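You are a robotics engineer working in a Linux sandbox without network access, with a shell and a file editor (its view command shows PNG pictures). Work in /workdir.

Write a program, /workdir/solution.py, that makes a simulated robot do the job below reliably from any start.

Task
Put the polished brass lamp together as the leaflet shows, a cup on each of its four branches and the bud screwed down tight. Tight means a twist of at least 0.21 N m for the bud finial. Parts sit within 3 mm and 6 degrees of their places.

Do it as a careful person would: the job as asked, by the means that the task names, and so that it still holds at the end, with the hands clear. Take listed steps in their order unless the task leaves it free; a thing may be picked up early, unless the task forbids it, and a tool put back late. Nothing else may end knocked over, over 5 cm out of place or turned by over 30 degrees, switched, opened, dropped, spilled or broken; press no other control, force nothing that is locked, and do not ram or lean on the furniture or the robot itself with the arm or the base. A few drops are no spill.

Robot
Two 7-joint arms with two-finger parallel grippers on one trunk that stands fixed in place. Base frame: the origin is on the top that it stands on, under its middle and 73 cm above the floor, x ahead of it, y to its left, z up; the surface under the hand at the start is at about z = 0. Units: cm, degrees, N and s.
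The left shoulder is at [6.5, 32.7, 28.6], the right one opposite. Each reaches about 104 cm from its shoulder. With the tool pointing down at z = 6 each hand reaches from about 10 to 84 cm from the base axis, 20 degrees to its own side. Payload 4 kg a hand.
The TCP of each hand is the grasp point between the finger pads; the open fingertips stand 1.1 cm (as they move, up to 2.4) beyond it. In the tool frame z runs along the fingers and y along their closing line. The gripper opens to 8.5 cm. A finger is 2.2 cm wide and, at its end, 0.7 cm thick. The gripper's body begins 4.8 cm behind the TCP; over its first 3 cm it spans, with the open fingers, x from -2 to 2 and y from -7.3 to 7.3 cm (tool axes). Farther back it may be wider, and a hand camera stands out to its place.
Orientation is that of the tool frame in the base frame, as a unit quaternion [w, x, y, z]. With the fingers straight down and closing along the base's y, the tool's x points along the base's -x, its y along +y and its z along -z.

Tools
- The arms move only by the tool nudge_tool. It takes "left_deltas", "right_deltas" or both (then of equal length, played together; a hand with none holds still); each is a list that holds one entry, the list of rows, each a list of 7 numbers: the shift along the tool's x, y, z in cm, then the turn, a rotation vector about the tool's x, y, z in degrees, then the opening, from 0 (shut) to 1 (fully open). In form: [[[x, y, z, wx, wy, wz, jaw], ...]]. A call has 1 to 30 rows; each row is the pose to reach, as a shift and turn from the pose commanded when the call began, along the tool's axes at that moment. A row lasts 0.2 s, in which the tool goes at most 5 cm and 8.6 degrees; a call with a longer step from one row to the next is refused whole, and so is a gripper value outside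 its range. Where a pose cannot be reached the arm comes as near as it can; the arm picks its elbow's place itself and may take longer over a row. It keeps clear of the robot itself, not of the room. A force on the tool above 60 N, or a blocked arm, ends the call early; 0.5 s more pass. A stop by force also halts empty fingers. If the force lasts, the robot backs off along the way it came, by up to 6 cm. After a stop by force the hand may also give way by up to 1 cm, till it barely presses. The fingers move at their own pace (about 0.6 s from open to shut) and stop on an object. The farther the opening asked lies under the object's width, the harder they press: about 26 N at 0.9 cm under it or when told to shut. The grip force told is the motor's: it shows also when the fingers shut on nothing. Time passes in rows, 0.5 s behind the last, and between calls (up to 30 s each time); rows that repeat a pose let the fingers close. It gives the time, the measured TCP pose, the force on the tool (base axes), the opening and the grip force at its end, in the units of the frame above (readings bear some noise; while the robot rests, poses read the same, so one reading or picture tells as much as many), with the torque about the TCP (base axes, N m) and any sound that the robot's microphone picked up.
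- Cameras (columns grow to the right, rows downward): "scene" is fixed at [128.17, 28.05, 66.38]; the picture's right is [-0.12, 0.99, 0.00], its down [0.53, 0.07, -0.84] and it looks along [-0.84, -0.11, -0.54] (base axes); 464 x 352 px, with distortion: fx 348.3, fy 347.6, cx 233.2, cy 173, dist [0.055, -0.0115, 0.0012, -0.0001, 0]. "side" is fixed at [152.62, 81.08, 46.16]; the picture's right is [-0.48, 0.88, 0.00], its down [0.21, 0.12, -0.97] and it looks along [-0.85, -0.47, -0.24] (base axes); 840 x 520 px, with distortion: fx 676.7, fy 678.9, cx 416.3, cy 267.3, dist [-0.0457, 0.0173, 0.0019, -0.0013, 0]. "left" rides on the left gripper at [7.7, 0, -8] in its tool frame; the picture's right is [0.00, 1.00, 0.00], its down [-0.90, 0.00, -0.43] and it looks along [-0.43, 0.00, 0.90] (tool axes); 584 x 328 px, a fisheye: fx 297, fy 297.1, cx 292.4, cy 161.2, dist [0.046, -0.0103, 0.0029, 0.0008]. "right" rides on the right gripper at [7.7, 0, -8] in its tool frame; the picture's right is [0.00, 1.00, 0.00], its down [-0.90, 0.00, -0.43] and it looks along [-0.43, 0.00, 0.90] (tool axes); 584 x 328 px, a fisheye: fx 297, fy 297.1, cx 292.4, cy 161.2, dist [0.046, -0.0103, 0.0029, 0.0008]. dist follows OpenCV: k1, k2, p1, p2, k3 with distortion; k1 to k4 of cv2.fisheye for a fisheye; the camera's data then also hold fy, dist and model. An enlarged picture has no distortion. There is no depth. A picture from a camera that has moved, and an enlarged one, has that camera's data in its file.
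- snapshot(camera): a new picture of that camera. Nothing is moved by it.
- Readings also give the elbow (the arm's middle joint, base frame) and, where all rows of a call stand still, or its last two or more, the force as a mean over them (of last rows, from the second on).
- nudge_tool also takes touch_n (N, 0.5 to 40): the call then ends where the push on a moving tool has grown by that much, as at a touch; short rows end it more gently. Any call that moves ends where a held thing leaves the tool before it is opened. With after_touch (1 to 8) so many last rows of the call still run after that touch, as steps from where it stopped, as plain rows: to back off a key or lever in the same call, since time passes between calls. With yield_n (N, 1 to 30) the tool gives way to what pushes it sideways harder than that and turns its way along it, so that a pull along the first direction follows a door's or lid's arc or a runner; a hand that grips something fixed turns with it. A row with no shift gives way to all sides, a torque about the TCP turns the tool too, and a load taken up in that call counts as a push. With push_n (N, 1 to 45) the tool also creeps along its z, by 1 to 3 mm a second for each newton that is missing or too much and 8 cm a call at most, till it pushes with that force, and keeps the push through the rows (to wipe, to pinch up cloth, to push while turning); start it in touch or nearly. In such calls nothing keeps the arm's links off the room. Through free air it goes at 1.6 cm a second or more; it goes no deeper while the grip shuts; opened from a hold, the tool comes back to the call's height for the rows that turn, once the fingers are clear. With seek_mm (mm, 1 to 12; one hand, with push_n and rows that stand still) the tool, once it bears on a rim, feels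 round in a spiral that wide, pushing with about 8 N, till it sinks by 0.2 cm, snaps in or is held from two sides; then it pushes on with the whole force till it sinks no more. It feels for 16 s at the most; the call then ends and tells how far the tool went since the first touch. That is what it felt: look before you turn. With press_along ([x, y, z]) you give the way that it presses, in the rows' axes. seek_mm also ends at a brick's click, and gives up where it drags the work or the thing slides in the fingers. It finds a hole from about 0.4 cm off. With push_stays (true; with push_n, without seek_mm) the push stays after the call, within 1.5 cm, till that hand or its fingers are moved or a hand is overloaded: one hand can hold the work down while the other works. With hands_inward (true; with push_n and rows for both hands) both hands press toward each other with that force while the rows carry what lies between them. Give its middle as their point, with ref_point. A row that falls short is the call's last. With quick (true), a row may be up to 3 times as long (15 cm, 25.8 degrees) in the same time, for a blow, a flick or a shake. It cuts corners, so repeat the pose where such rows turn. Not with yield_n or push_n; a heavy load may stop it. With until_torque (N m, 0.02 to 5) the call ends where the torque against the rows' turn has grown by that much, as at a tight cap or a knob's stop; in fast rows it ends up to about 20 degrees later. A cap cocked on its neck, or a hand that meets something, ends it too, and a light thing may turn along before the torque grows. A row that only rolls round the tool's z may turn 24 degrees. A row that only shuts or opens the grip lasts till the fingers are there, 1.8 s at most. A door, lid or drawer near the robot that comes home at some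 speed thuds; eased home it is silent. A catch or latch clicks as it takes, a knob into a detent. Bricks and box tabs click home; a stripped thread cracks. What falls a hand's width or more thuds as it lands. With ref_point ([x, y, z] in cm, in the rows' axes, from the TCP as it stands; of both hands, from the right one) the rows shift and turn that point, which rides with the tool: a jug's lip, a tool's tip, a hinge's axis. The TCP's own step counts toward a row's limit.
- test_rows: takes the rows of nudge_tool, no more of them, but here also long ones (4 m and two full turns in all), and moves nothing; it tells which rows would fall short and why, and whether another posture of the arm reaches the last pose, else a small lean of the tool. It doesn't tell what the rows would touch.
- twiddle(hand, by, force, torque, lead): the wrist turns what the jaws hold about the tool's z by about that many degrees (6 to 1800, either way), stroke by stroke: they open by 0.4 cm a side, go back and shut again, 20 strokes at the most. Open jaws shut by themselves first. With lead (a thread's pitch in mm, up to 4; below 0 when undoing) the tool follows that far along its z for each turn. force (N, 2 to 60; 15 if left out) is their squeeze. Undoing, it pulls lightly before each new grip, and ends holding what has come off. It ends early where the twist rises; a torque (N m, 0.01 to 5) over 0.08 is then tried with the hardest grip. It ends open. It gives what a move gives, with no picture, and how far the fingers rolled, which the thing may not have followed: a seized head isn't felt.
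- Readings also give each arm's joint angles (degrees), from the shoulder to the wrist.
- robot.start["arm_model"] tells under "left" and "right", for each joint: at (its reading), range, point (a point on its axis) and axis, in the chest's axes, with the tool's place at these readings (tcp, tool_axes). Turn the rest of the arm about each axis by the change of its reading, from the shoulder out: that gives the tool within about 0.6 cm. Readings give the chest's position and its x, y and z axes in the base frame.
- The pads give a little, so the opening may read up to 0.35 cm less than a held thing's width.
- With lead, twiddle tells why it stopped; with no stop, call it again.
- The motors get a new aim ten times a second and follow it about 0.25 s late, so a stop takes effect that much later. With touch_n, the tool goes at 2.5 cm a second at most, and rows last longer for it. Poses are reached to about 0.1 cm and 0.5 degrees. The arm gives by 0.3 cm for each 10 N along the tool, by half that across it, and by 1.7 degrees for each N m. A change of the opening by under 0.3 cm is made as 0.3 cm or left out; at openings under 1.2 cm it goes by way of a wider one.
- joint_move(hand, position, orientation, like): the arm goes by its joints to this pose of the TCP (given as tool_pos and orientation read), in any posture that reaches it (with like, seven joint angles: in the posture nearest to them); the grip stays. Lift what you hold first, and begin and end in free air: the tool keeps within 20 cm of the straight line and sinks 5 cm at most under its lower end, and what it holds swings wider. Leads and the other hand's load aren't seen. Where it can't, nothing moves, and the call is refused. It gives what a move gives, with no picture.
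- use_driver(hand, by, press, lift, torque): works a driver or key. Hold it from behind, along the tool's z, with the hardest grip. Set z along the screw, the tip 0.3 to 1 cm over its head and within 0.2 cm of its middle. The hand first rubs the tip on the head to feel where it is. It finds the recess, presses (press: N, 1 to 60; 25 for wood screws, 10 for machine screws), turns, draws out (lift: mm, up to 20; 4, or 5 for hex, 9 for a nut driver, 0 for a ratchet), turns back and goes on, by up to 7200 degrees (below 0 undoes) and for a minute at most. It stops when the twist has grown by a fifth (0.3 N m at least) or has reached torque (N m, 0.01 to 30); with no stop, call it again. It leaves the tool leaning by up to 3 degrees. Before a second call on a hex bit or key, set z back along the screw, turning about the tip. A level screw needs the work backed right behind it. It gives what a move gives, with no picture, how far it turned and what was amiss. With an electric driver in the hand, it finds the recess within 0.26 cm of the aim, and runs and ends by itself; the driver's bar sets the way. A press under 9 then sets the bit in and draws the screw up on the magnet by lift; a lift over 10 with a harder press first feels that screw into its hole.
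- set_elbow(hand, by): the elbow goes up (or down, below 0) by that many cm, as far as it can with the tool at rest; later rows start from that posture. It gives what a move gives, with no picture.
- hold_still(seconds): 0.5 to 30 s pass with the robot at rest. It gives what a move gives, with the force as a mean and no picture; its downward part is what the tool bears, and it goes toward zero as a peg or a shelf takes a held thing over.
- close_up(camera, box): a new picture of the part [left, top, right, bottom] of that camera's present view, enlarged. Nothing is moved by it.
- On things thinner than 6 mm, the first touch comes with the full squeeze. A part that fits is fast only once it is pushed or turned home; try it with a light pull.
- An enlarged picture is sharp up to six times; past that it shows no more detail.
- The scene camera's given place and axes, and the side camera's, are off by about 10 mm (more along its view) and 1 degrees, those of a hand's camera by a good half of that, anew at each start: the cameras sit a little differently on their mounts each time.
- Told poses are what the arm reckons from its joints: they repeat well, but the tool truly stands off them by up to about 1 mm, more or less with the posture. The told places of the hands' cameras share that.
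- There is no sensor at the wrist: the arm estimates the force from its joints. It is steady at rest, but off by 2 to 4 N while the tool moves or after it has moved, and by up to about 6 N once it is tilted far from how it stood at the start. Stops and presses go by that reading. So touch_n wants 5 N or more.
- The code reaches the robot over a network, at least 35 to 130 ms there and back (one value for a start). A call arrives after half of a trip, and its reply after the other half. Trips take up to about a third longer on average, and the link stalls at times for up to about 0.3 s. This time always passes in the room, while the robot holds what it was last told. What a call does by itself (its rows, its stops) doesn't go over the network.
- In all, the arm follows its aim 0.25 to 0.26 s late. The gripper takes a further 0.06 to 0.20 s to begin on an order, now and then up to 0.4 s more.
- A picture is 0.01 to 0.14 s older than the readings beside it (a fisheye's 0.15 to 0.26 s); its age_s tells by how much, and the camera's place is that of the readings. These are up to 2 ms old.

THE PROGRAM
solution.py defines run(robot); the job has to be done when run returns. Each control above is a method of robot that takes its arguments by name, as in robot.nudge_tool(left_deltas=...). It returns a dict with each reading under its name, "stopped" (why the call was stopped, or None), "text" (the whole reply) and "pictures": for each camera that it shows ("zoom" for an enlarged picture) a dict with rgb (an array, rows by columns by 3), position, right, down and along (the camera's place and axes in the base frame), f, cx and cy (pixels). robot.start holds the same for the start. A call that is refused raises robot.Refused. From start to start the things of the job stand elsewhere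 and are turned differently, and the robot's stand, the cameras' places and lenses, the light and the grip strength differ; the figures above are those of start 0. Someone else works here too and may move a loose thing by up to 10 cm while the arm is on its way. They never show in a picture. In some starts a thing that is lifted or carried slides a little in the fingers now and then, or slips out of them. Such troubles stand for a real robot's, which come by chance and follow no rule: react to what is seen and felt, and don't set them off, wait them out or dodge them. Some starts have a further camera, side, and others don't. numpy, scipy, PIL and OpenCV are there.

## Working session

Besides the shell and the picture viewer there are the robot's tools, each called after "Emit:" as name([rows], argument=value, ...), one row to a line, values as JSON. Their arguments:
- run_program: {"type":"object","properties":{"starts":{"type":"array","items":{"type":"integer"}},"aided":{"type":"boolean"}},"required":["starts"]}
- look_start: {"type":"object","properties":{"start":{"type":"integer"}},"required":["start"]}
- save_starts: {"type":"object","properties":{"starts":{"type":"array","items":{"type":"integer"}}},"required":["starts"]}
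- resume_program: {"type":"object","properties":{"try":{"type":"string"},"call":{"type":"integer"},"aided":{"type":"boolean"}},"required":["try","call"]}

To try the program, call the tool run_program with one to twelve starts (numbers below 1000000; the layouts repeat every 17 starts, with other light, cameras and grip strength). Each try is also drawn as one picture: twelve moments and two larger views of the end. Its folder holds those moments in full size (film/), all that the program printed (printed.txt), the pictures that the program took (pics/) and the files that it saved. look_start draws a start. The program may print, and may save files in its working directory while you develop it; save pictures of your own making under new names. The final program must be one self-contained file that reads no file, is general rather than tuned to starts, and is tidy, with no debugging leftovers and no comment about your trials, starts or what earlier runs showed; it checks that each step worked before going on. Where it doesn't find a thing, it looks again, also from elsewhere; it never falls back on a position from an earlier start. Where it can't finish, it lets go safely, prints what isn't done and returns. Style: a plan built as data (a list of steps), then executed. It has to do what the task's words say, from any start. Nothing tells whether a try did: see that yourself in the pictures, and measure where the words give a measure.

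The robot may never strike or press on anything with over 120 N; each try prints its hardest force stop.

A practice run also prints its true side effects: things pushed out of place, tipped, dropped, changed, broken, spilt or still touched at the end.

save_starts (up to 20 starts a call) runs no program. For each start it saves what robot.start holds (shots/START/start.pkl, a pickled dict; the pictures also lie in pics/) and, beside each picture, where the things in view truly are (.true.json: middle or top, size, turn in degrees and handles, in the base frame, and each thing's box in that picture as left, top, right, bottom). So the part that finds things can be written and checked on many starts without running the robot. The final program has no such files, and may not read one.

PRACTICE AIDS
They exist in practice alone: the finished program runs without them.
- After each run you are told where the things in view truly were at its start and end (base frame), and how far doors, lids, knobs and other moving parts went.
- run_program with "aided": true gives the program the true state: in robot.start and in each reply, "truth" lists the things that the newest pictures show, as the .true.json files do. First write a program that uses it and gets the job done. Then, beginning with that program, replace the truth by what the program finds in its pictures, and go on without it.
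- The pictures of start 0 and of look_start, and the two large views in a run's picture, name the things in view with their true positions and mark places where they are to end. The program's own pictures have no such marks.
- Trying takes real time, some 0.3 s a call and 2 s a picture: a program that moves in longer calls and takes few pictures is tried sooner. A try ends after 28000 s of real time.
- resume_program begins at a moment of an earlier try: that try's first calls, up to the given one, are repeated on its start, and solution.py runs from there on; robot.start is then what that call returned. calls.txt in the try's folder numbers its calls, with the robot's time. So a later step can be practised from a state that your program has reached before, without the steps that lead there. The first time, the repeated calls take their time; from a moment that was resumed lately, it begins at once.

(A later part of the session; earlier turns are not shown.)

Emit:
run_program(starts=[0,1,2,3,4,5,7,8,9,10,13,14])

```text
start 0: the program ran to its end; ended at 108 s after 70 calls; force stops 0; side effects: none; picture: runs/011_start0/film.png
truly, at the start (base frame, cm): lamp foot middle [32.4, 10.4, 10.1], turned -60.0 degrees; stout lamp stem middle [40.2, 36.6, 2.8], turned -137.0 degrees; branch hub middle [46.6, 26.8, 1.9], turned 115.0 degrees; slim lamp stem middle [54.7, 24.0, 3.3], turned 35.0 degrees; crown dish middle [51.6, 43.2, 2.0], turned 41.0 degrees; lamp branch middle [4.6, -12.8, 2.7], turned -135.0 degrees; lamp branch middle [17.9, -22.5, 1.2], turned -157.0 degrees; lamp branch middle [18.4, -12.0, 2.7], turned -77.0 degrees; lamp branch middle [25.7, -7.9, 1.3], turned 125.0 degrees; wick cup middle [53.3, 31.4, 2.2], turned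 41.0 degrees; wick cup middle [59.3, 36.6, 2.2], turned 41.0 degrees; wick cup middle [61.8, 20.1, 1.4], turned -133.0 degrees; wick cup middle [67.1, 32.7, 2.2], turned 55.0 degrees; bud finial middle [48.8, 35.5, 2.0], turned 77.0 degrees; lamp parts board middle [52.0, 32.2, 0.4], turned 41.0 degrees; brass lamp leaflet middle [36.8, 57.4, 13.3], turned 47.0 degrees
truly, at the end (base frame, cm): lamp foot middle [32.4, 10.4, 10.1], turned -60.0 degrees; stout lamp stem middle [40.2, 36.6, 2.8], turned -137.0 degrees; branch hub middle [46.6, 26.8, 1.9], turned 115.0 degrees; slim lamp stem middle [54.7, 24.0, 3.3], turned 35.0 degrees; crown dish middle [51.6, 43.2, 2.0], turned 41.0 degrees; lamp branch middle [4.6, -12.8, 2.7], turned -135.0 degrees; lamp branch middle [17.9, -22.5, 1.2], turned -157.0 degrees; lamp branch middle [18.4, -12.0, 2.7], turned -77.0 degrees; lamp branch middle [25.7, -7.9, 1.3], turned 125.0 degrees; wick cup middle [53.3, 31.4, 2.2], turned 41.0 degrees; wick cup middle [59.3, 36.6, 2.2], turned 41.0 degrees; wick cup middle [61.8, 20.1, 1.4], turned -133.0 degrees; wick cup middle [67.1, 32.7, 2.2], turned 55.0 degrees; bud finial middle [48.8, 35.5, 2.0], turned 77.0 degrees; lamp parts board middle [52.0, 32.2, 0.4], turned 41.0 degrees; branch board middle [16.1, -10.3, 1.3], turned -34.0 degrees

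start 1: the program ran to its end; ended at 107 s after 68 calls; force stops 0; side effects: none; picture: runs/011_start1/film.png
truly, at the start (base frame, cm): lamp foot middle [25.2, 3.5, 10.1], turned -175.0 degrees; stout lamp stem middle [40.3, -18.4, 2.8], turned -92.0 degrees; branch hub middle [28.8, -17.3, 1.9], turned -76.0 degrees; slim lamp stem middle [36.1, -26.0, 3.3], turned 31.0 degrees; crown dish middle [38.8, -34.3, 2.0], turned -92.0 degrees; lamp branch middle [15.1, 42.1, 1.1], turned -16.0 degrees; lamp branch middle [33.4, 41.4, 1.2], turned 162.0 degrees; lamp branch middle [16.9, 16.0, 1.2], turned 39.0 degrees; lamp branch middle [32.6, 17.9, 2.7], turned -94.0 degrees; wick cup middle [29.2, -25.4, 2.2], turned -54.0 degrees; wick cup middle [28.8, -35.5, 2.2], turned -92.0 degrees; wick cup middle [14.1, -28.9, 1.7], turned -90.0 degrees; wick cup middle [20.8, -35.3, 2.2], turned -92.0 degrees; bud finial middle [42.6, -27.5, 2.0], turned -88.0 degrees; brass lamp leaflet middle [57.6, -21.9, 13.3], turned -93.0 degrees; lamp parts board middle [30.5, -27.1, 0.4], turned -92.0 degrees
truly, at the end (base frame, cm): lamp foot middle [25.2, 3.5, 10.1], turned -175.0 degrees; stout lamp stem middle [40.3, -18.4, 2.8], turned -92.0 degrees; branch hub middle [28.8, -17.3, 1.9], turned -76.0 degrees; slim lamp stem middle [36.1, -26.0, 3.3], turned 31.0 degrees; crown dish middle [38.8, -34.3, 2.0], turned -92.0 degrees; lamp branch middle [15.1, 42.1, 1.1], turned -16.0 degrees; lamp branch middle [33.4, 41.4, 1.2], turned 162.0 degrees; lamp branch middle [16.9, 16.0, 1.2], turned 39.0 degrees; lamp branch middle [32.6, 17.9, 2.7], turned -94.0 degrees; wick cup middle [29.2, -25.4, 2.2], turned -54.0 degrees; wick cup middle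 [28.8, -35.5, 2.2], turned -92.0 degrees; wick cup middle [14.1, -28.9, 1.7], turned -90.0 degrees; wick cup middle [20.8, -35.3, 2.2], turned -92.0 degrees; bud finial middle [42.6, -27.5, 2.0], turned -88.0 degrees; branch board middle [25.0, 29.0, 1.3], turned -180.0 degrees; lamp parts board middle [30.5, -27.1, 0.4], turned -92.0 degrees

start 2: the program ran to its end; ended at 100 s after 70 calls; force stops 0; side effects: none; picture: runs/011_start2/film.png
truly, at the start (base frame, cm): lamp foot middle [34.8, 15.2, 10.1], turned -175.0 degrees; stout lamp stem middle [45.3, 39.6, 2.8], turned -85.0 degrees; branch hub middle [47.6, 26.9, 1.9], turned -98.0 degrees; slim lamp stem middle [69.6, 23.5, 1.2], turned -137.0 degrees; crown dish middle [52.1, 47.6, 2.0], turned -76.0 degrees; lamp branch middle [13.8, -23.6, 1.5], turned -161.0 degrees; lamp branch middle [44.8, -1.8, 0.7], turned -136.0 degrees; lamp branch middle [11.3, -3.2, 1.1], turned 86.0 degrees; lamp branch middle [16.9, -17.1, 1.5], turned 77.0 degrees; wick cup middle [54.6, 33.1, 2.2], turned 165.0 degrees; wick cup middle [59.8, 37.1, 2.2], turned 45.0 degrees; wick cup middle [58.1, 15.2, 1.7], turned 103.0 degrees; wick cup middle [63.4, 31.5, 2.2], turned -76.0 degrees; bud finial middle [59.6, 26.4, 2.0], turned -42.0 degrees; brass lamp leaflet middle [36.6, 57.0, 13.3], turned 46.0 degrees; lamp parts board middle [52.7, 32.2, 0.4], turned 45.0 degrees
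truly, at the end (base frame, cm): lamp foot middle [34.8, 15.2, 10.1], turned -175.0 degrees; stout lamp stem middle [45.3, 39.6, 2.8], turned -85.0 degrees; branch hub middle [47.6, 26.9, 1.9], turned -98.0 degrees; slim lamp stem middle [69.6, 23.5, 1.2], turned -137.0 degrees; crown dish middle [52.1, 47.6, 2.0], turned -76.0 degrees; lamp branch middle [13.8, -23.6, 1.5], turned -161.0 degrees; lamp branch middle [44.8, -1.8, 0.7], turned -136.0 degrees; lamp branch middle [11.3, -3.2, 1.1], turned 86.0 degrees; lamp branch middle [16.9, -17.1, 1.5], turned 77.0 degrees; wick cup middle [54.6, 33.1, 2.2], turned 165.0 degrees; wick cup middle [59.8, 37.1, 2.2], turned 45.0 degrees; wick cup middle [58.1, 15.2, 1.7], turned 103.0 degrees; wick cup middle [63.4, 31.5, 2.2], turned -76.0 degrees; bud finial middle [59.6, 26.4, 2.0], turned -42.0 degrees; lamp parts board middle [52.7, 32.2, 0.4], turned 45.0 degrees; brass lamp leaflet middle [36.6, 57.0, 13.3], turned 46.0 degrees

start 3: the program ran to its end; ended at 106 s after 68 calls; force stops 0; side effects: none; picture: runs/011_start3/film.png
truly, at the start (base frame, cm): lamp foot middle [31.8, 14.2, 10.1], turned -89.0 degrees; stout lamp stem middle [38.2, 37.3, 2.8], turned -111.0 degrees; branch hub middle [43.1, 28.5, 1.9], turned 50.0 degrees; slim lamp stem middle [57.0, 17.8, 3.3], turned 82.0 degrees; crown dish middle [53.6, 45.5, 2.0], turned 138.0 degrees; lamp branch middle [9.8, -20.5, 2.1], turned -143.0 degrees; lamp branch middle [17.0, -22.5, 1.2], turned 7.0 degrees; lamp branch middle [14.1, 4.0, 0.7], turned -38.0 degrees; lamp branch middle [30.2, -10.3, 1.2], turned 25.0 degrees; wick cup middle [54.1, 31.5, 2.2], turned 45.0 degrees; wick cup middle [61.4, 38.7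, 2.2], turned -108.0 degrees; wick cup middle [58.7, 25.2, 2.2], turned -172.0 degrees; wick cup middle [65.4, 31.5, 2.2], turned 45.0 degrees; bud finial middle [46.3, 35.7, 3.4], turned 45.0 degrees; brass lamp leaflet middle [33.5, 55.7, 13.3], turned 46.0 degrees; lamp parts board middle [52.7, 32.2, 0.4], turned 45.0 degrees
truly, at the end (base frame, cm): lamp foot middle [31.8, 14.2, 10.1], turned -89.0 degrees; stout lamp stem middle [38.2, 37.3, 2.8], turned -111.0 degrees; branch hub middle [43.1, 28.5, 1.9], turned 50.0 degrees; slim lamp stem middle [57.0, 17.8, 3.3], turned 82.0 degrees; crown dish middle [53.6, 45.5, 2.0], turned 138.0 degrees; lamp branch middle [9.8, -20.5, 2.1], turned -143.0 degrees; lamp branch middle [17.0, -22.5, 1.2], turned 7.0 degrees; lamp branch middle [14.1, 4.0, 0.7], turned -38.0 degrees; lamp branch middle [30.2, -10.3, 1.2], turned 25.0 degrees; wick cup middle [54.1, 31.5, 2.2], turned 45.0 degrees; wick cup middle [61.4, 38.7, 2.2], turned -108.0 degrees; wick cup middle [58.7, 25.2, 2.2], turned -172.0 degrees; wick cup middle [65.4, 31.5, 2.2], turned 45.0 degrees; bud finial middle [46.3, 35.7, 3.4], turned 45.0 degrees; branch board middle [19.5, -11.6, 1.3], turned -45.0 degrees; lamp parts board middle [52.7, 32.2, 0.4], turned 45.0 degrees

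start 4: the program ran to its end; ended at 104 s after 70 calls; force stops 0; side effects: none; picture: runs/011_start4/film.png
truly, at the start (base frame, cm): lamp foot middle [28.2, -18.8, 10.1], turned 161.0 degrees; stout lamp stem middle [43.1, -35.8, 2.8], turned 163.0 degrees; branch hub middle [29.8, -34.3, 1.9], turned -43.0 degrees; slim lamp stem middle [16.7, -36.2, 3.3], turned -174.0 degrees; crown dish middle [39.0, -52.0, 2.0], turned -90.0 degrees; lamp branch middle [21.8, 7.9, 1.5], turned -62.0 degrees; lamp branch middle [30.8, 3.8, 2.5], turned 82.0 degrees; lamp branch middle [22.1, 19.9, 1.2], turned -133.0 degrees; lamp branch middle [45.5, -14.7, 0.7], turned -179.0 degrees; wick cup middle [29.0, -45.5, 2.2], turned -90.0 degrees; wick cup middle [29.0, -53.5, 2.2], turned -90.0 degrees; wick cup middle [21.0, -45.5, 2.2], turned -90.0 degrees; wick cup middle [20.1, -52.5, 2.2], turned -169.0 degrees; bud finial middle [22.2, -38.0, 2.0], turned -104.0 degrees; brass lamp leaflet middle [59.0, -41.7, 13.3], turned -95.0 degrees; lamp parts board middle [30.5, -45.0, 0.4], turned -90.0 degrees
truly, at the end (base frame, cm): lamp foot middle [28.2, -18.8, 10.1], turned 161.0 degrees; stout lamp stem middle [43.1, -35.8, 2.8], turned 163.0 degrees; branch hub middle [29.8, -34.3, 1.9], turned -43.0 degrees; slim lamp stem middle [16.7, -36.2, 3.3], turned -174.0 degrees; crown dish middle [39.0, -52.0, 2.0], turned -90.0 degrees; lamp branch middle [21.8, 7.9, 1.5], turned -62.0 degrees; lamp branch middle [30.8, 3.8, 2.5], turned 82.0 degrees; lamp branch middle [22.1, 19.9, 1.2], turned -133.0 degrees; lamp branch middle [45.5, -14.7, 0.7], turned -179.0 degrees; wick cup middle [29.0, -45.5, 2.2], turned -90.0 degrees; wick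 cup middle [29.0, -53.5, 2.2], turned -90.0 degrees; wick cup middle [21.0, -45.5, 2.2], turned -90.0 degrees; wick cup middle [20.1, -52.5, 2.2], turned -169.0 degrees; bud finial middle [22.2, -38.0, 2.0], turned -104.0 degrees; branch board middle [26.9, 13.1, 1.3], turned 149.0 degrees

start 5: the program ran to its end; ended at 107 s after 68 calls; force stops 0; side effects: none; picture: runs/011_start5/film.png
truly, at the start (base frame, cm): lamp foot middle [20.9, -5.6, 10.1], turned 163.0 degrees; stout lamp stem middle [38.9, -24.4, 2.8], turned -134.0 degrees; branch hub middle [31.0, -26.0, 1.9], turned -90.0 degrees; slim lamp stem middle [12.6, -25.2, 1.2], turned -85.0 degrees; crown dish middle [40.4, -46.0, 2.0], turned 114.0 degrees; lamp branch middle [20.8, 29.0, 2.7], turned 144.0 degrees; lamp branch middle [34.5, 36.9, 1.1], turned -110.0 degrees; lamp branch middle [11.9, 13.4, 0.9], turned -41.0 degrees; lamp branch middle [22.4, 14.3, 3.3], turned 177.0 degrees; wick cup middle [29.0, -35.5, 2.2], turned -90.0 degrees; wick cup middle [26.7, -46.5, 2.2], turned 87.0 degrees; wick cup middle [19.8, -33.3, 2.2], turned -29.0 degrees; wick cup middle [18.0, -45.3, 2.2], turned -176.0 degrees; bud finial middle [48.7, -36.9, 1.2], turned 16.0 degrees; brass lamp leaflet middle [59.9, -36.4, 13.3], turned -90.0 degrees; lamp parts board middle [30.5, -35.0, 0.4], turned -90.0 degrees
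truly, at the end (base frame, cm): lamp foot middle [20.9, -5.6, 10.1], turned 163.0 degrees; stout lamp stem middle [38.9, -24.4, 2.8], turned -134.0 degrees; branch hub middle [31.0, -26.0, 1.9], turned -90.0 degrees; slim lamp stem middle [12.6, -25.2, 1.2], turned -85.0 degrees; crown dish middle [40.4, -46.0, 2.0], turned 114.0 degrees; lamp branch middle [20.8, 29.0, 2.7], turned 144.0 degrees; lamp branch middle [34.5, 36.9, 1.1], turned -110.0 degrees; lamp branch middle [11.9, 13.4, 0.9], turned -41.0 degrees; lamp branch middle [22.4, 14.3, 3.3], turned 177.0 degrees; wick cup middle [29.0, -35.5, 2.2], turned -90.0 degrees; wick cup middle [26.7, -46.5, 2.2], turned 87.0 degrees; wick cup middle [19.8, -33.3, 2.2], turned -29.0 degrees; wick cup middle [18.0, -45.3, 2.2], turned -176.0 degrees; bud finial middle [48.7, -36.9, 1.2], turned 16.0 degrees; branch board middle [23.1, 23.6, 1.3], turned 177.0 degrees

start 7: the program ran to its end; ended at 106 s after 71 calls; force stops 0; side effects: none; picture: runs/011_start7/film.png
truly, at the start (base frame, cm): lamp foot middle [17.1, -1.1, 10.1], turned 90.0 degrees; stout lamp stem middle [16.2, -14.5, 2.4], turned -122.0 degrees; branch hub middle [32.4, -16.3, 1.9], turned -98.0 degrees; slim lamp stem middle [23.0, -14.9, 3.3], turned -98.0 degrees; crown dish middle [41.0, -35.7, 2.0], turned 93.0 degrees; lamp branch middle [16.0, 35.1, 1.5], turned 94.0 degrees; lamp branch middle [17.6, 19.2, 1.5], turned -105.0 degrees; lamp branch middle [32.8, 17.8, 2.1], turned -63.0 degrees; lamp branch middle [20.0, 51.0, 0.7], turned -55.0 degrees; wick cup middle [31.2, -27.2, 2.2], turned 16.0 degrees; wick cup middle [27.8, -33.3, 2.2], turned -98.0 degrees; wick cup middle [18.1, -23.7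, 2.2], turned -33.0 degrees; wick cup middle [16.7, -34.4, 2.2], turned -46.0 degrees; bud finial middle [42.0, -23.6, 2.0], turned 155.0 degrees; brass lamp leaflet middle [59.3, -26.0, 13.3], turned -85.0 degrees
truly, at the end (base frame, cm): lamp foot middle [17.1, -1.1, 10.1], turned 90.0 degrees; stout lamp stem middle [16.2, -14.5, 2.4], turned -122.0 degrees; branch hub middle [32.4, -16.3, 1.9], turned -98.0 degrees; slim lamp stem middle [23.0, -14.9, 3.3], turned -98.0 degrees; crown dish middle [41.0, -35.7, 2.0], turned 93.0 degrees; lamp branch middle [16.0, 35.1, 1.5], turned 94.0 degrees; lamp branch middle [17.6, 19.2, 1.5], turned -105.0 degrees; lamp branch middle [32.8, 17.8, 2.1], turned -63.0 degrees; lamp branch middle [20.0, 51.0, 0.7], turned -55.0 degrees; wick cup middle [31.2, -27.2, 2.2], turned 16.0 degrees; wick cup middle [27.8, -33.3, 2.2], turned -98.0 degrees; wick cup middle [18.1, -23.7, 2.2], turned -33.0 degrees; wick cup middle [16.7, -34.4, 2.2], turned -46.0 degrees; bud finial middle [42.0, -23.6, 2.0], turned 155.0 degrees; branch board middle [23.6, 28.9, 1.3], turned -180.0 degrees; lamp parts board middle [30.6, -25.1, 0.4], turned -98.0 degrees

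start 8: the program ran to its end; ended at 113 s after 70 calls; force stops 0; side effects: none; picture: runs/011_start8/film.png
truly, at the start (base frame, cm): lamp foot middle [32.9, -19.7, 10.1], turned 113.0 degrees; stout lamp stem middle [40.0, -36.0, 2.8], turned -90.0 degrees; branch hub middle [31.0, -36.0, 1.9], turned -90.0 degrees; slim lamp stem middle [23.6, -37.3, 3.3], turned 34.0 degrees; crown dish middle [42.0, -53.6, 2.0], turned 49.0 degrees; lamp branch middle [15.6, 22.3, 1.2], turned 25.0 degrees; lamp branch middle [32.2, 16.8, 2.1], turned -65.0 degrees; lamp branch middle [16.3, 9.5, 1.5], turned 70.0 degrees; lamp branch middle [20.8, 1.3, 3.3], turned 172.0 degrees; wick cup middle [29.4, -43.3, 2.2], turned -87.0 degrees; wick cup middle [29.4, -56.7, 2.2], turned 22.0 degrees; wick cup middle [19.0, -50.0, 2.2], turned 39.0 degrees; wick cup middle [13.7, -34.3, 1.7], turned -113.0 degrees; bud finial middle [43.3, -40.6, 2.0], turned 67.0 degrees; brass lamp leaflet middle [60.2, -49.7, 13.3], turned -92.0 degrees; lamp parts board middle [30.5, -45.0, 0.4], turned -90.0 degrees
truly, at the end (base frame, cm): lamp foot middle [32.9, -19.7, 10.1], turned 113.0 degrees; stout lamp stem middle [40.0, -36.0, 2.8], turned -90.0 degrees; branch hub middle [31.0, -36.0, 1.9], turned -90.0 degrees; slim lamp stem middle [23.6, -37.3, 3.3], turned 34.0 degrees; crown dish middle [42.0, -53.6, 2.0], turned 49.0 degrees; lamp branch middle [15.6, 22.3, 1.2], turned 25.0 degrees; lamp branch middle [32.2, 16.8, 2.1], turned -65.0 degrees; lamp branch middle [16.3, 9.5, 1.5], turned 70.0 degrees; lamp branch middle [20.8, 1.3, 3.3], turned 172.0 degrees; wick cup middle [29.4, -43.3, 2.2], turned -87.0 degrees; wick cup middle [29.4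, -56.7, 2.2], turned 22.0 degrees; wick cup middle [19.0, -50.0, 2.2], turned 39.0 degrees; wick cup middle [13.7, -34.3, 1.7], turned -113.0 degrees; bud finial middle [43.3, -40.6, 2.0], turned 67.0 degrees; branch board middle [22.3, 10.5, 1.3], turned 172.0 degrees; lamp parts board middle [30.5, -45.0, 0.4], turned -90.0 degrees

start 9: the program ran to its end; ended at 113 s after 68 calls; force stops 0; side effects: none; picture: runs/011_start9/film.png
truly, at the start (base frame, cm): lamp foot middle [23.6, -0.2, 10.1], turned 71.0 degrees; stout lamp stem middle [42.7, -15.4, 2.8], turned -102.0 degrees; branch hub middle [34.3, -16.8, 1.9], turned 58.0 degrees; slim lamp stem middle [23.3, -20.9, 3.3], turned -149.0 degrees; crown dish middle [42.8, -35.9, 2.0], turned -159.0 degrees; lamp branch middle [16.5, 24.7, 1.2], turned -87.0 degrees; lamp branch middle [18.2, 36.8, 1.2], turned -107.0 degrees; lamp branch middle [32.7, 16.2, 1.3], turned 66.0 degrees; lamp branch middle [29.3, 41.1, 2.7], turned 9.0 degrees; wick cup middle [14.9, -23.4, 1.7], turned -28.0 degrees; wick cup middle [29.4, -34.3, 2.2], turned -90.0 degrees; wick cup middle [15.4, -14.5, 1.4], turned 159.0 degrees; wick cup middle [14.1, -31.0, 1.7], turned 154.0 degrees; bud finial middle [43.6, -20.9, 2.0], turned 94.0 degrees; brass lamp leaflet middle [60.2, -26.0, 13.3], turned -92.0 degrees; lamp parts board middle [30.9, -25.8, 0.4], turned -90.0 degrees
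truly, at the end (base frame, cm): lamp foot middle [23.6, -0.2, 10.1], turned 71.0 degrees; stout lamp stem middle [42.7, -15.4, 2.8], turned -102.0 degrees; branch hub middle [34.3, -16.8, 1.9], turned 58.0 degrees; slim lamp stem middle [23.3, -20.9, 3.3], turned -149.0 degrees; crown dish middle [42.8, -35.9, 2.0], turned -159.0 degrees; lamp branch middle [16.5, 24.7, 1.2], turned -87.0 degrees; lamp branch middle [18.2, 36.8, 1.2], turned -107.0 degrees; lamp branch middle [32.7, 16.2, 1.3], turned 66.0 degrees; lamp branch middle [29.3, 41.1, 2.7], turned 9.0 degrees; wick cup middle [14.9, -23.4, 1.7], turned -28.0 degrees; wick cup middle [29.4, -34.3, 2.2], turned -90.0 degrees; wick cup middle [15.4, -14.5, 1.4], turned 159.0 degrees; wick cup middle [14.1, -31.0, 1.7], turned 154.0 degrees; bud finial middle [43.6, -20.9, 2.0], turned 94.0 degrees; branch board middle [25.0, 29.0, 1.3], turned -180.0 degrees

start 10: the program ran to its end; ended at 112 s after 70 calls; force stops 0; side effects: none; picture: runs/011_start10/film.png
truly, at the start (base frame, cm): lamp foot middle [32.1, -17.6, 10.1], turned 108.0 degrees; stout lamp stem middle [40.0, -36.0, 2.8], turned -90.0 degrees; branch hub middle [31.0, -36.0, 1.9], turned -90.0 degrees; slim lamp stem middle [40.3, -42.2, 3.3], turned 77.0 degrees; crown dish middle [42.7, -56.4, 2.0], turned -99.0 degrees; lamp branch middle [15.5, 21.4, 0.9], turned 82.0 degrees; lamp branch middle [18.3, 15.5, 1.2], turned -83.0 degrees; lamp branch middle [26.7, 8.6, 3.3], turned -172.0 degrees; lamp branch middle [27.6, 2.4, 3.3], turned -172.0 degrees; wick cup middle [29.0, -45.5, 2.2], turned -90.0 degrees; wick cup middle [29.0, -53.5, 2.2], turned -90.0 degrees; wick cup middle [14.0, -34.3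, 1.7], turned -149.0 degrees; wick cup middle [22.5, -45.9, 2.2], turned 60.0 degrees; bud finial middle [41.3, -47.7, 2.0], turned -57.0 degrees; lamp parts board middle [30.5, -45.0, 0.4], turned -90.0 degrees; brass lamp leaflet middle [59.6, -45.5, 13.3], turned -88.0 degrees
truly, at the end (base frame, cm): lamp foot middle [32.1, -17.6, 10.1], turned 108.0 degrees; stout lamp stem middle [40.0, -36.0, 2.8], turned -90.0 degrees; branch hub middle [31.0, -36.0, 1.9], turned -90.0 degrees; slim lamp stem middle [40.3, -42.2, 3.3], turned 77.0 degrees; crown dish middle [42.7, -56.4, 2.0], turned -99.0 degrees; lamp branch middle [15.5, 21.4, 0.9], turned 82.0 degrees; lamp branch middle [18.3, 15.5, 1.2], turned -83.0 degrees; lamp branch middle [26.7, 8.6, 3.3], turned -172.0 degrees; lamp branch middle [27.6, 2.4, 3.3], turned -172.0 degrees; wick cup middle [29.0, -45.5, 2.2], turned -90.0 degrees; wick cup middle [29.0, -53.5, 2.2], turned -90.0 degrees; wick cup middle [14.0, -34.3, 1.7], turned -149.0 degrees; wick cup middle [22.5, -45.9, 2.2], turned 60.0 degrees; bud finial middle [41.3, -47.7, 2.0], turned -57.0 degrees; branch board middle [26.5, 11.7, 1.3], turned -172.0 degrees; lamp parts board middle [30.5, -45.0, 0.4], turned -90.0 degrees

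start 13: the program ran to its end; ended at 119 s after 72 calls; force stops 0; side effects: none; picture: runs/011_start13/film.png
truly, at the start (base frame, cm): lamp foot middle [37.2, 5.5, 10.1], turned -126.0 degrees; stout lamp stem middle [34.1, 33.0, 2.8], turned -59.0 degrees; branch hub middle [39.5, 28.0, 1.9], turned 43.0 degrees; slim lamp stem middle [43.9, 22.6, 3.3], turned -35.0 degrees; crown dish middle [45.0, 47.9, 2.0], turned -163.0 degrees; lamp branch middle [-11.5, -6.6, 0.7], turned 38.0 degrees; lamp branch middle [2.7, -22.0, 1.1], turned 28.0 degrees; lamp branch middle [25.6, -4.5, 1.2], turned 179.0 degrees; lamp branch middle [12.7, 2.6, 1.2], turned 28.0 degrees; wick cup middle [47.8, 33.0, 2.2], turned 43.0 degrees; wick cup middle [53.7, 38.4, 2.2], turned 43.0 degrees; wick cup middle [50.2, 24.0, 2.2], turned -135.0 degrees; wick cup middle [61.1, 24.8, 1.7], turned -11.0 degrees; bud finial middle [38.3, 39.1, 2.0], turned 123.0 degrees; lamp parts board middle [46.4, 33.7, 0.4], turned 43.0 degrees; brass lamp leaflet middle [29.5, 56.6, 13.3], turned 45.0 degrees
truly, at the end (base frame, cm): lamp foot middle [37.2, 5.5, 10.1], turned -126.0 degrees; stout lamp stem middle [34.1, 33.0, 2.8], turned -59.0 degrees; branch hub middle [39.5, 28.0, 1.9], turned 43.0 degrees; slim lamp stem middle [43.9, 22.6, 3.3], turned -35.0 degrees; crown dish middle [45.0, 47.9, 2.0], turned -163.0 degrees; lamp branch middle [-11.5, -6.6, 0.7], turned 38.0 degrees; lamp branch middle [2.7, -22.0, 1.1], turned 28.0 degrees; lamp branch middle [25.6, -4.5, 1.2], turned 179.0 degrees; lamp branch middle [12.7, 2.6, 1.2], turned 28.0 degrees; wick cup middle [47.8, 33.0, 2.2], turned 43.0 degrees; wick cup middle [53.7, 38.4, 2.2],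 turned 43.0 degrees; wick cup middle [50.2, 24.0, 2.2], turned -135.0 degrees; wick cup middle [61.1, 24.8, 1.7], turned -11.0 degrees; bud finial middle [38.3, 39.1, 2.0], turned 123.0 degrees; branch board middle [12.4, -10.8, 1.3], turned -45.0 degrees

start 14: the program crashed; ended at 56 s after 48 calls; force stops 0; side effects: none; picture: runs/011_start14/film.png
truly, at the start (base frame, cm): lamp foot middle [25.1, 12.6, 10.1], turned 17.0 degrees; stout lamp stem middle [34.5, 37.0, 2.8], turned 27.0 degrees; branch hub middle [38.6, 28.9, 1.9], turned 27.0 degrees; slim lamp stem middle [42.9, 23.9, 3.3], turned 106.0 degrees; crown dish middle [49.3, 43.3, 2.0], turned 27.0 degrees; lamp branch middle [-0.9, -15.7, 2.2], turned 71.0 degrees; lamp branch middle [19.2, -12.8, 1.2], turned -8.0 degrees; lamp branch middle [3.2, -20.4, 2.1], turned -116.0 degrees; lamp branch middle [20.4, -8.6, 1.5], turned 20.0 degrees; wick cup middle [46.5, 32.0, 2.2], turned 130.0 degrees; wick cup middle [55.1, 35.1, 2.2], turned 27.0 degrees; wick cup middle [49.0, 25.0, 2.2], turned -160.0 degrees; wick cup middle [59.0, 25.4, 2.2], turned -146.0 degrees; bud finial middle [42.3, 40.4, 2.0], turned 46.0 degrees; brass lamp leaflet middle [28.3, 56.4, 13.3], turned 47.0 degrees; lamp parts board middle [46.9, 32.6, 0.4], turned 27.0 degrees
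truly, at the end (base frame, cm): lamp foot middle [25.1, 12.6, 10.1], turned 17.0 degrees; stout lamp stem middle [34.5, 37.0, 2.8], turned 27.0 degrees; branch hub middle [38.6, 28.9, 1.9], turned 27.0 degrees; slim lamp stem middle [42.9, 23.9, 3.3], turned 106.0 degrees; crown dish middle [49.3, 43.3, 2.0], turned 27.0 degrees; lamp branch middle [-0.9, -15.7, 2.2], turned 71.0 degrees; lamp branch middle [19.2, -12.8, 1.2], turned -8.0 degrees; lamp branch middle [3.2, -20.4, 2.1], turned -116.0 degrees; lamp branch middle [20.4, -8.6, 1.5], turned 20.0 degrees; wick cup middle [46.5, 32.0, 2.2], turned 130.0 degrees; wick cup middle [55.1, 35.1, 2.2], turned 27.0 degrees; wick cup middle [49.0, 25.0, 2.2], turned -160.0 degrees; wick cup middle [59.0, 25.4, 2.2], turned -146.0 degrees; bud finial middle [42.3, 40.4, 2.0], turned 46.0 degrees; branch board middle [11.6, -10.1, 1.3], turned -45.0 degrees; brass lamp leaflet middle [28.3, 56.4, 13.3], turned 47.0 degrees
Traceback (most recent call last):
  File "solution.py", line 1060, in run
    look_around(R,F[0]); look_around(L,F[0])
    ~~~~~~~~~~~^^^^^^^^
  File "solution.py", line 1015, in look_around
    hand.travel(postures[costs.argmin()])
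    ~~~~~~~~~~~^^^^^^^^^^^^^^^^^^^^^^^^^^
  File "solution.py", line 858, in travel
    for stop in Route(self.arm, self.spheres(), self.obstacles(), self.scene.floor).find(
                ~~~~~~~~~~~~~~~~~~~~~~~~~~~~~~~~~~~~~~~~~~~~~~~~~~~~~~~~~~~~~~~~~~~~~~~~^
  File "solution.py", line 759, in find
    raise Trouble(f"the {self.arm.side} arm finds no free way")
<run_path>.Trouble: the right arm finds no free way
```

```bash
cd /workdir; ls runs; tail -6 runs/011_start14/trace.txt | cut -c1-250; grep -h REFUSED runs/011_*/trace.txt | cut -c1-250 | head; du -sh runs
```

```text
002_start5
003_start5
004_start5
005_start6
006_start6
008_start8
009_start10
009_start13
009_start14
011_start0
011_start1
011_start10
011_start13
011_start14
011_start2
011_start3
011_start4
011_start5
011_start7
011_start8
011_start9
parts board (47.27 31.91 -0.00) z[-0.00 -0.00 1.00] x[0.89 0.45 0.00]
branch board (12.08 -11.17 -0.00) z[-0.00 0.00 1.00] x[0.71 -0.71 0.00]
   #42 48s joint r q [98, 27, -2, 93, 40, 68, -65] dq 2  -> [16.21, 14.91, 25.29] F [1.5, 1.1, 3.2] w 8.53 
   #45 52s joint r q [60, 5, 2, 89, -4, 72, -109] dq 2  -> [26.83, 4.01, 37.84] F [2.5, 1.7, -1.8] w 8.53 
   #46 55s joint r q [18, 33, 1, 105, -47, 77, -154] dq 1  -> [31.3, -1.84, 21.17] F [2.5, 0.3, -1.2] w 8.53 
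real 95.37553906440735 cpu 7.404513149
895M	runs
```

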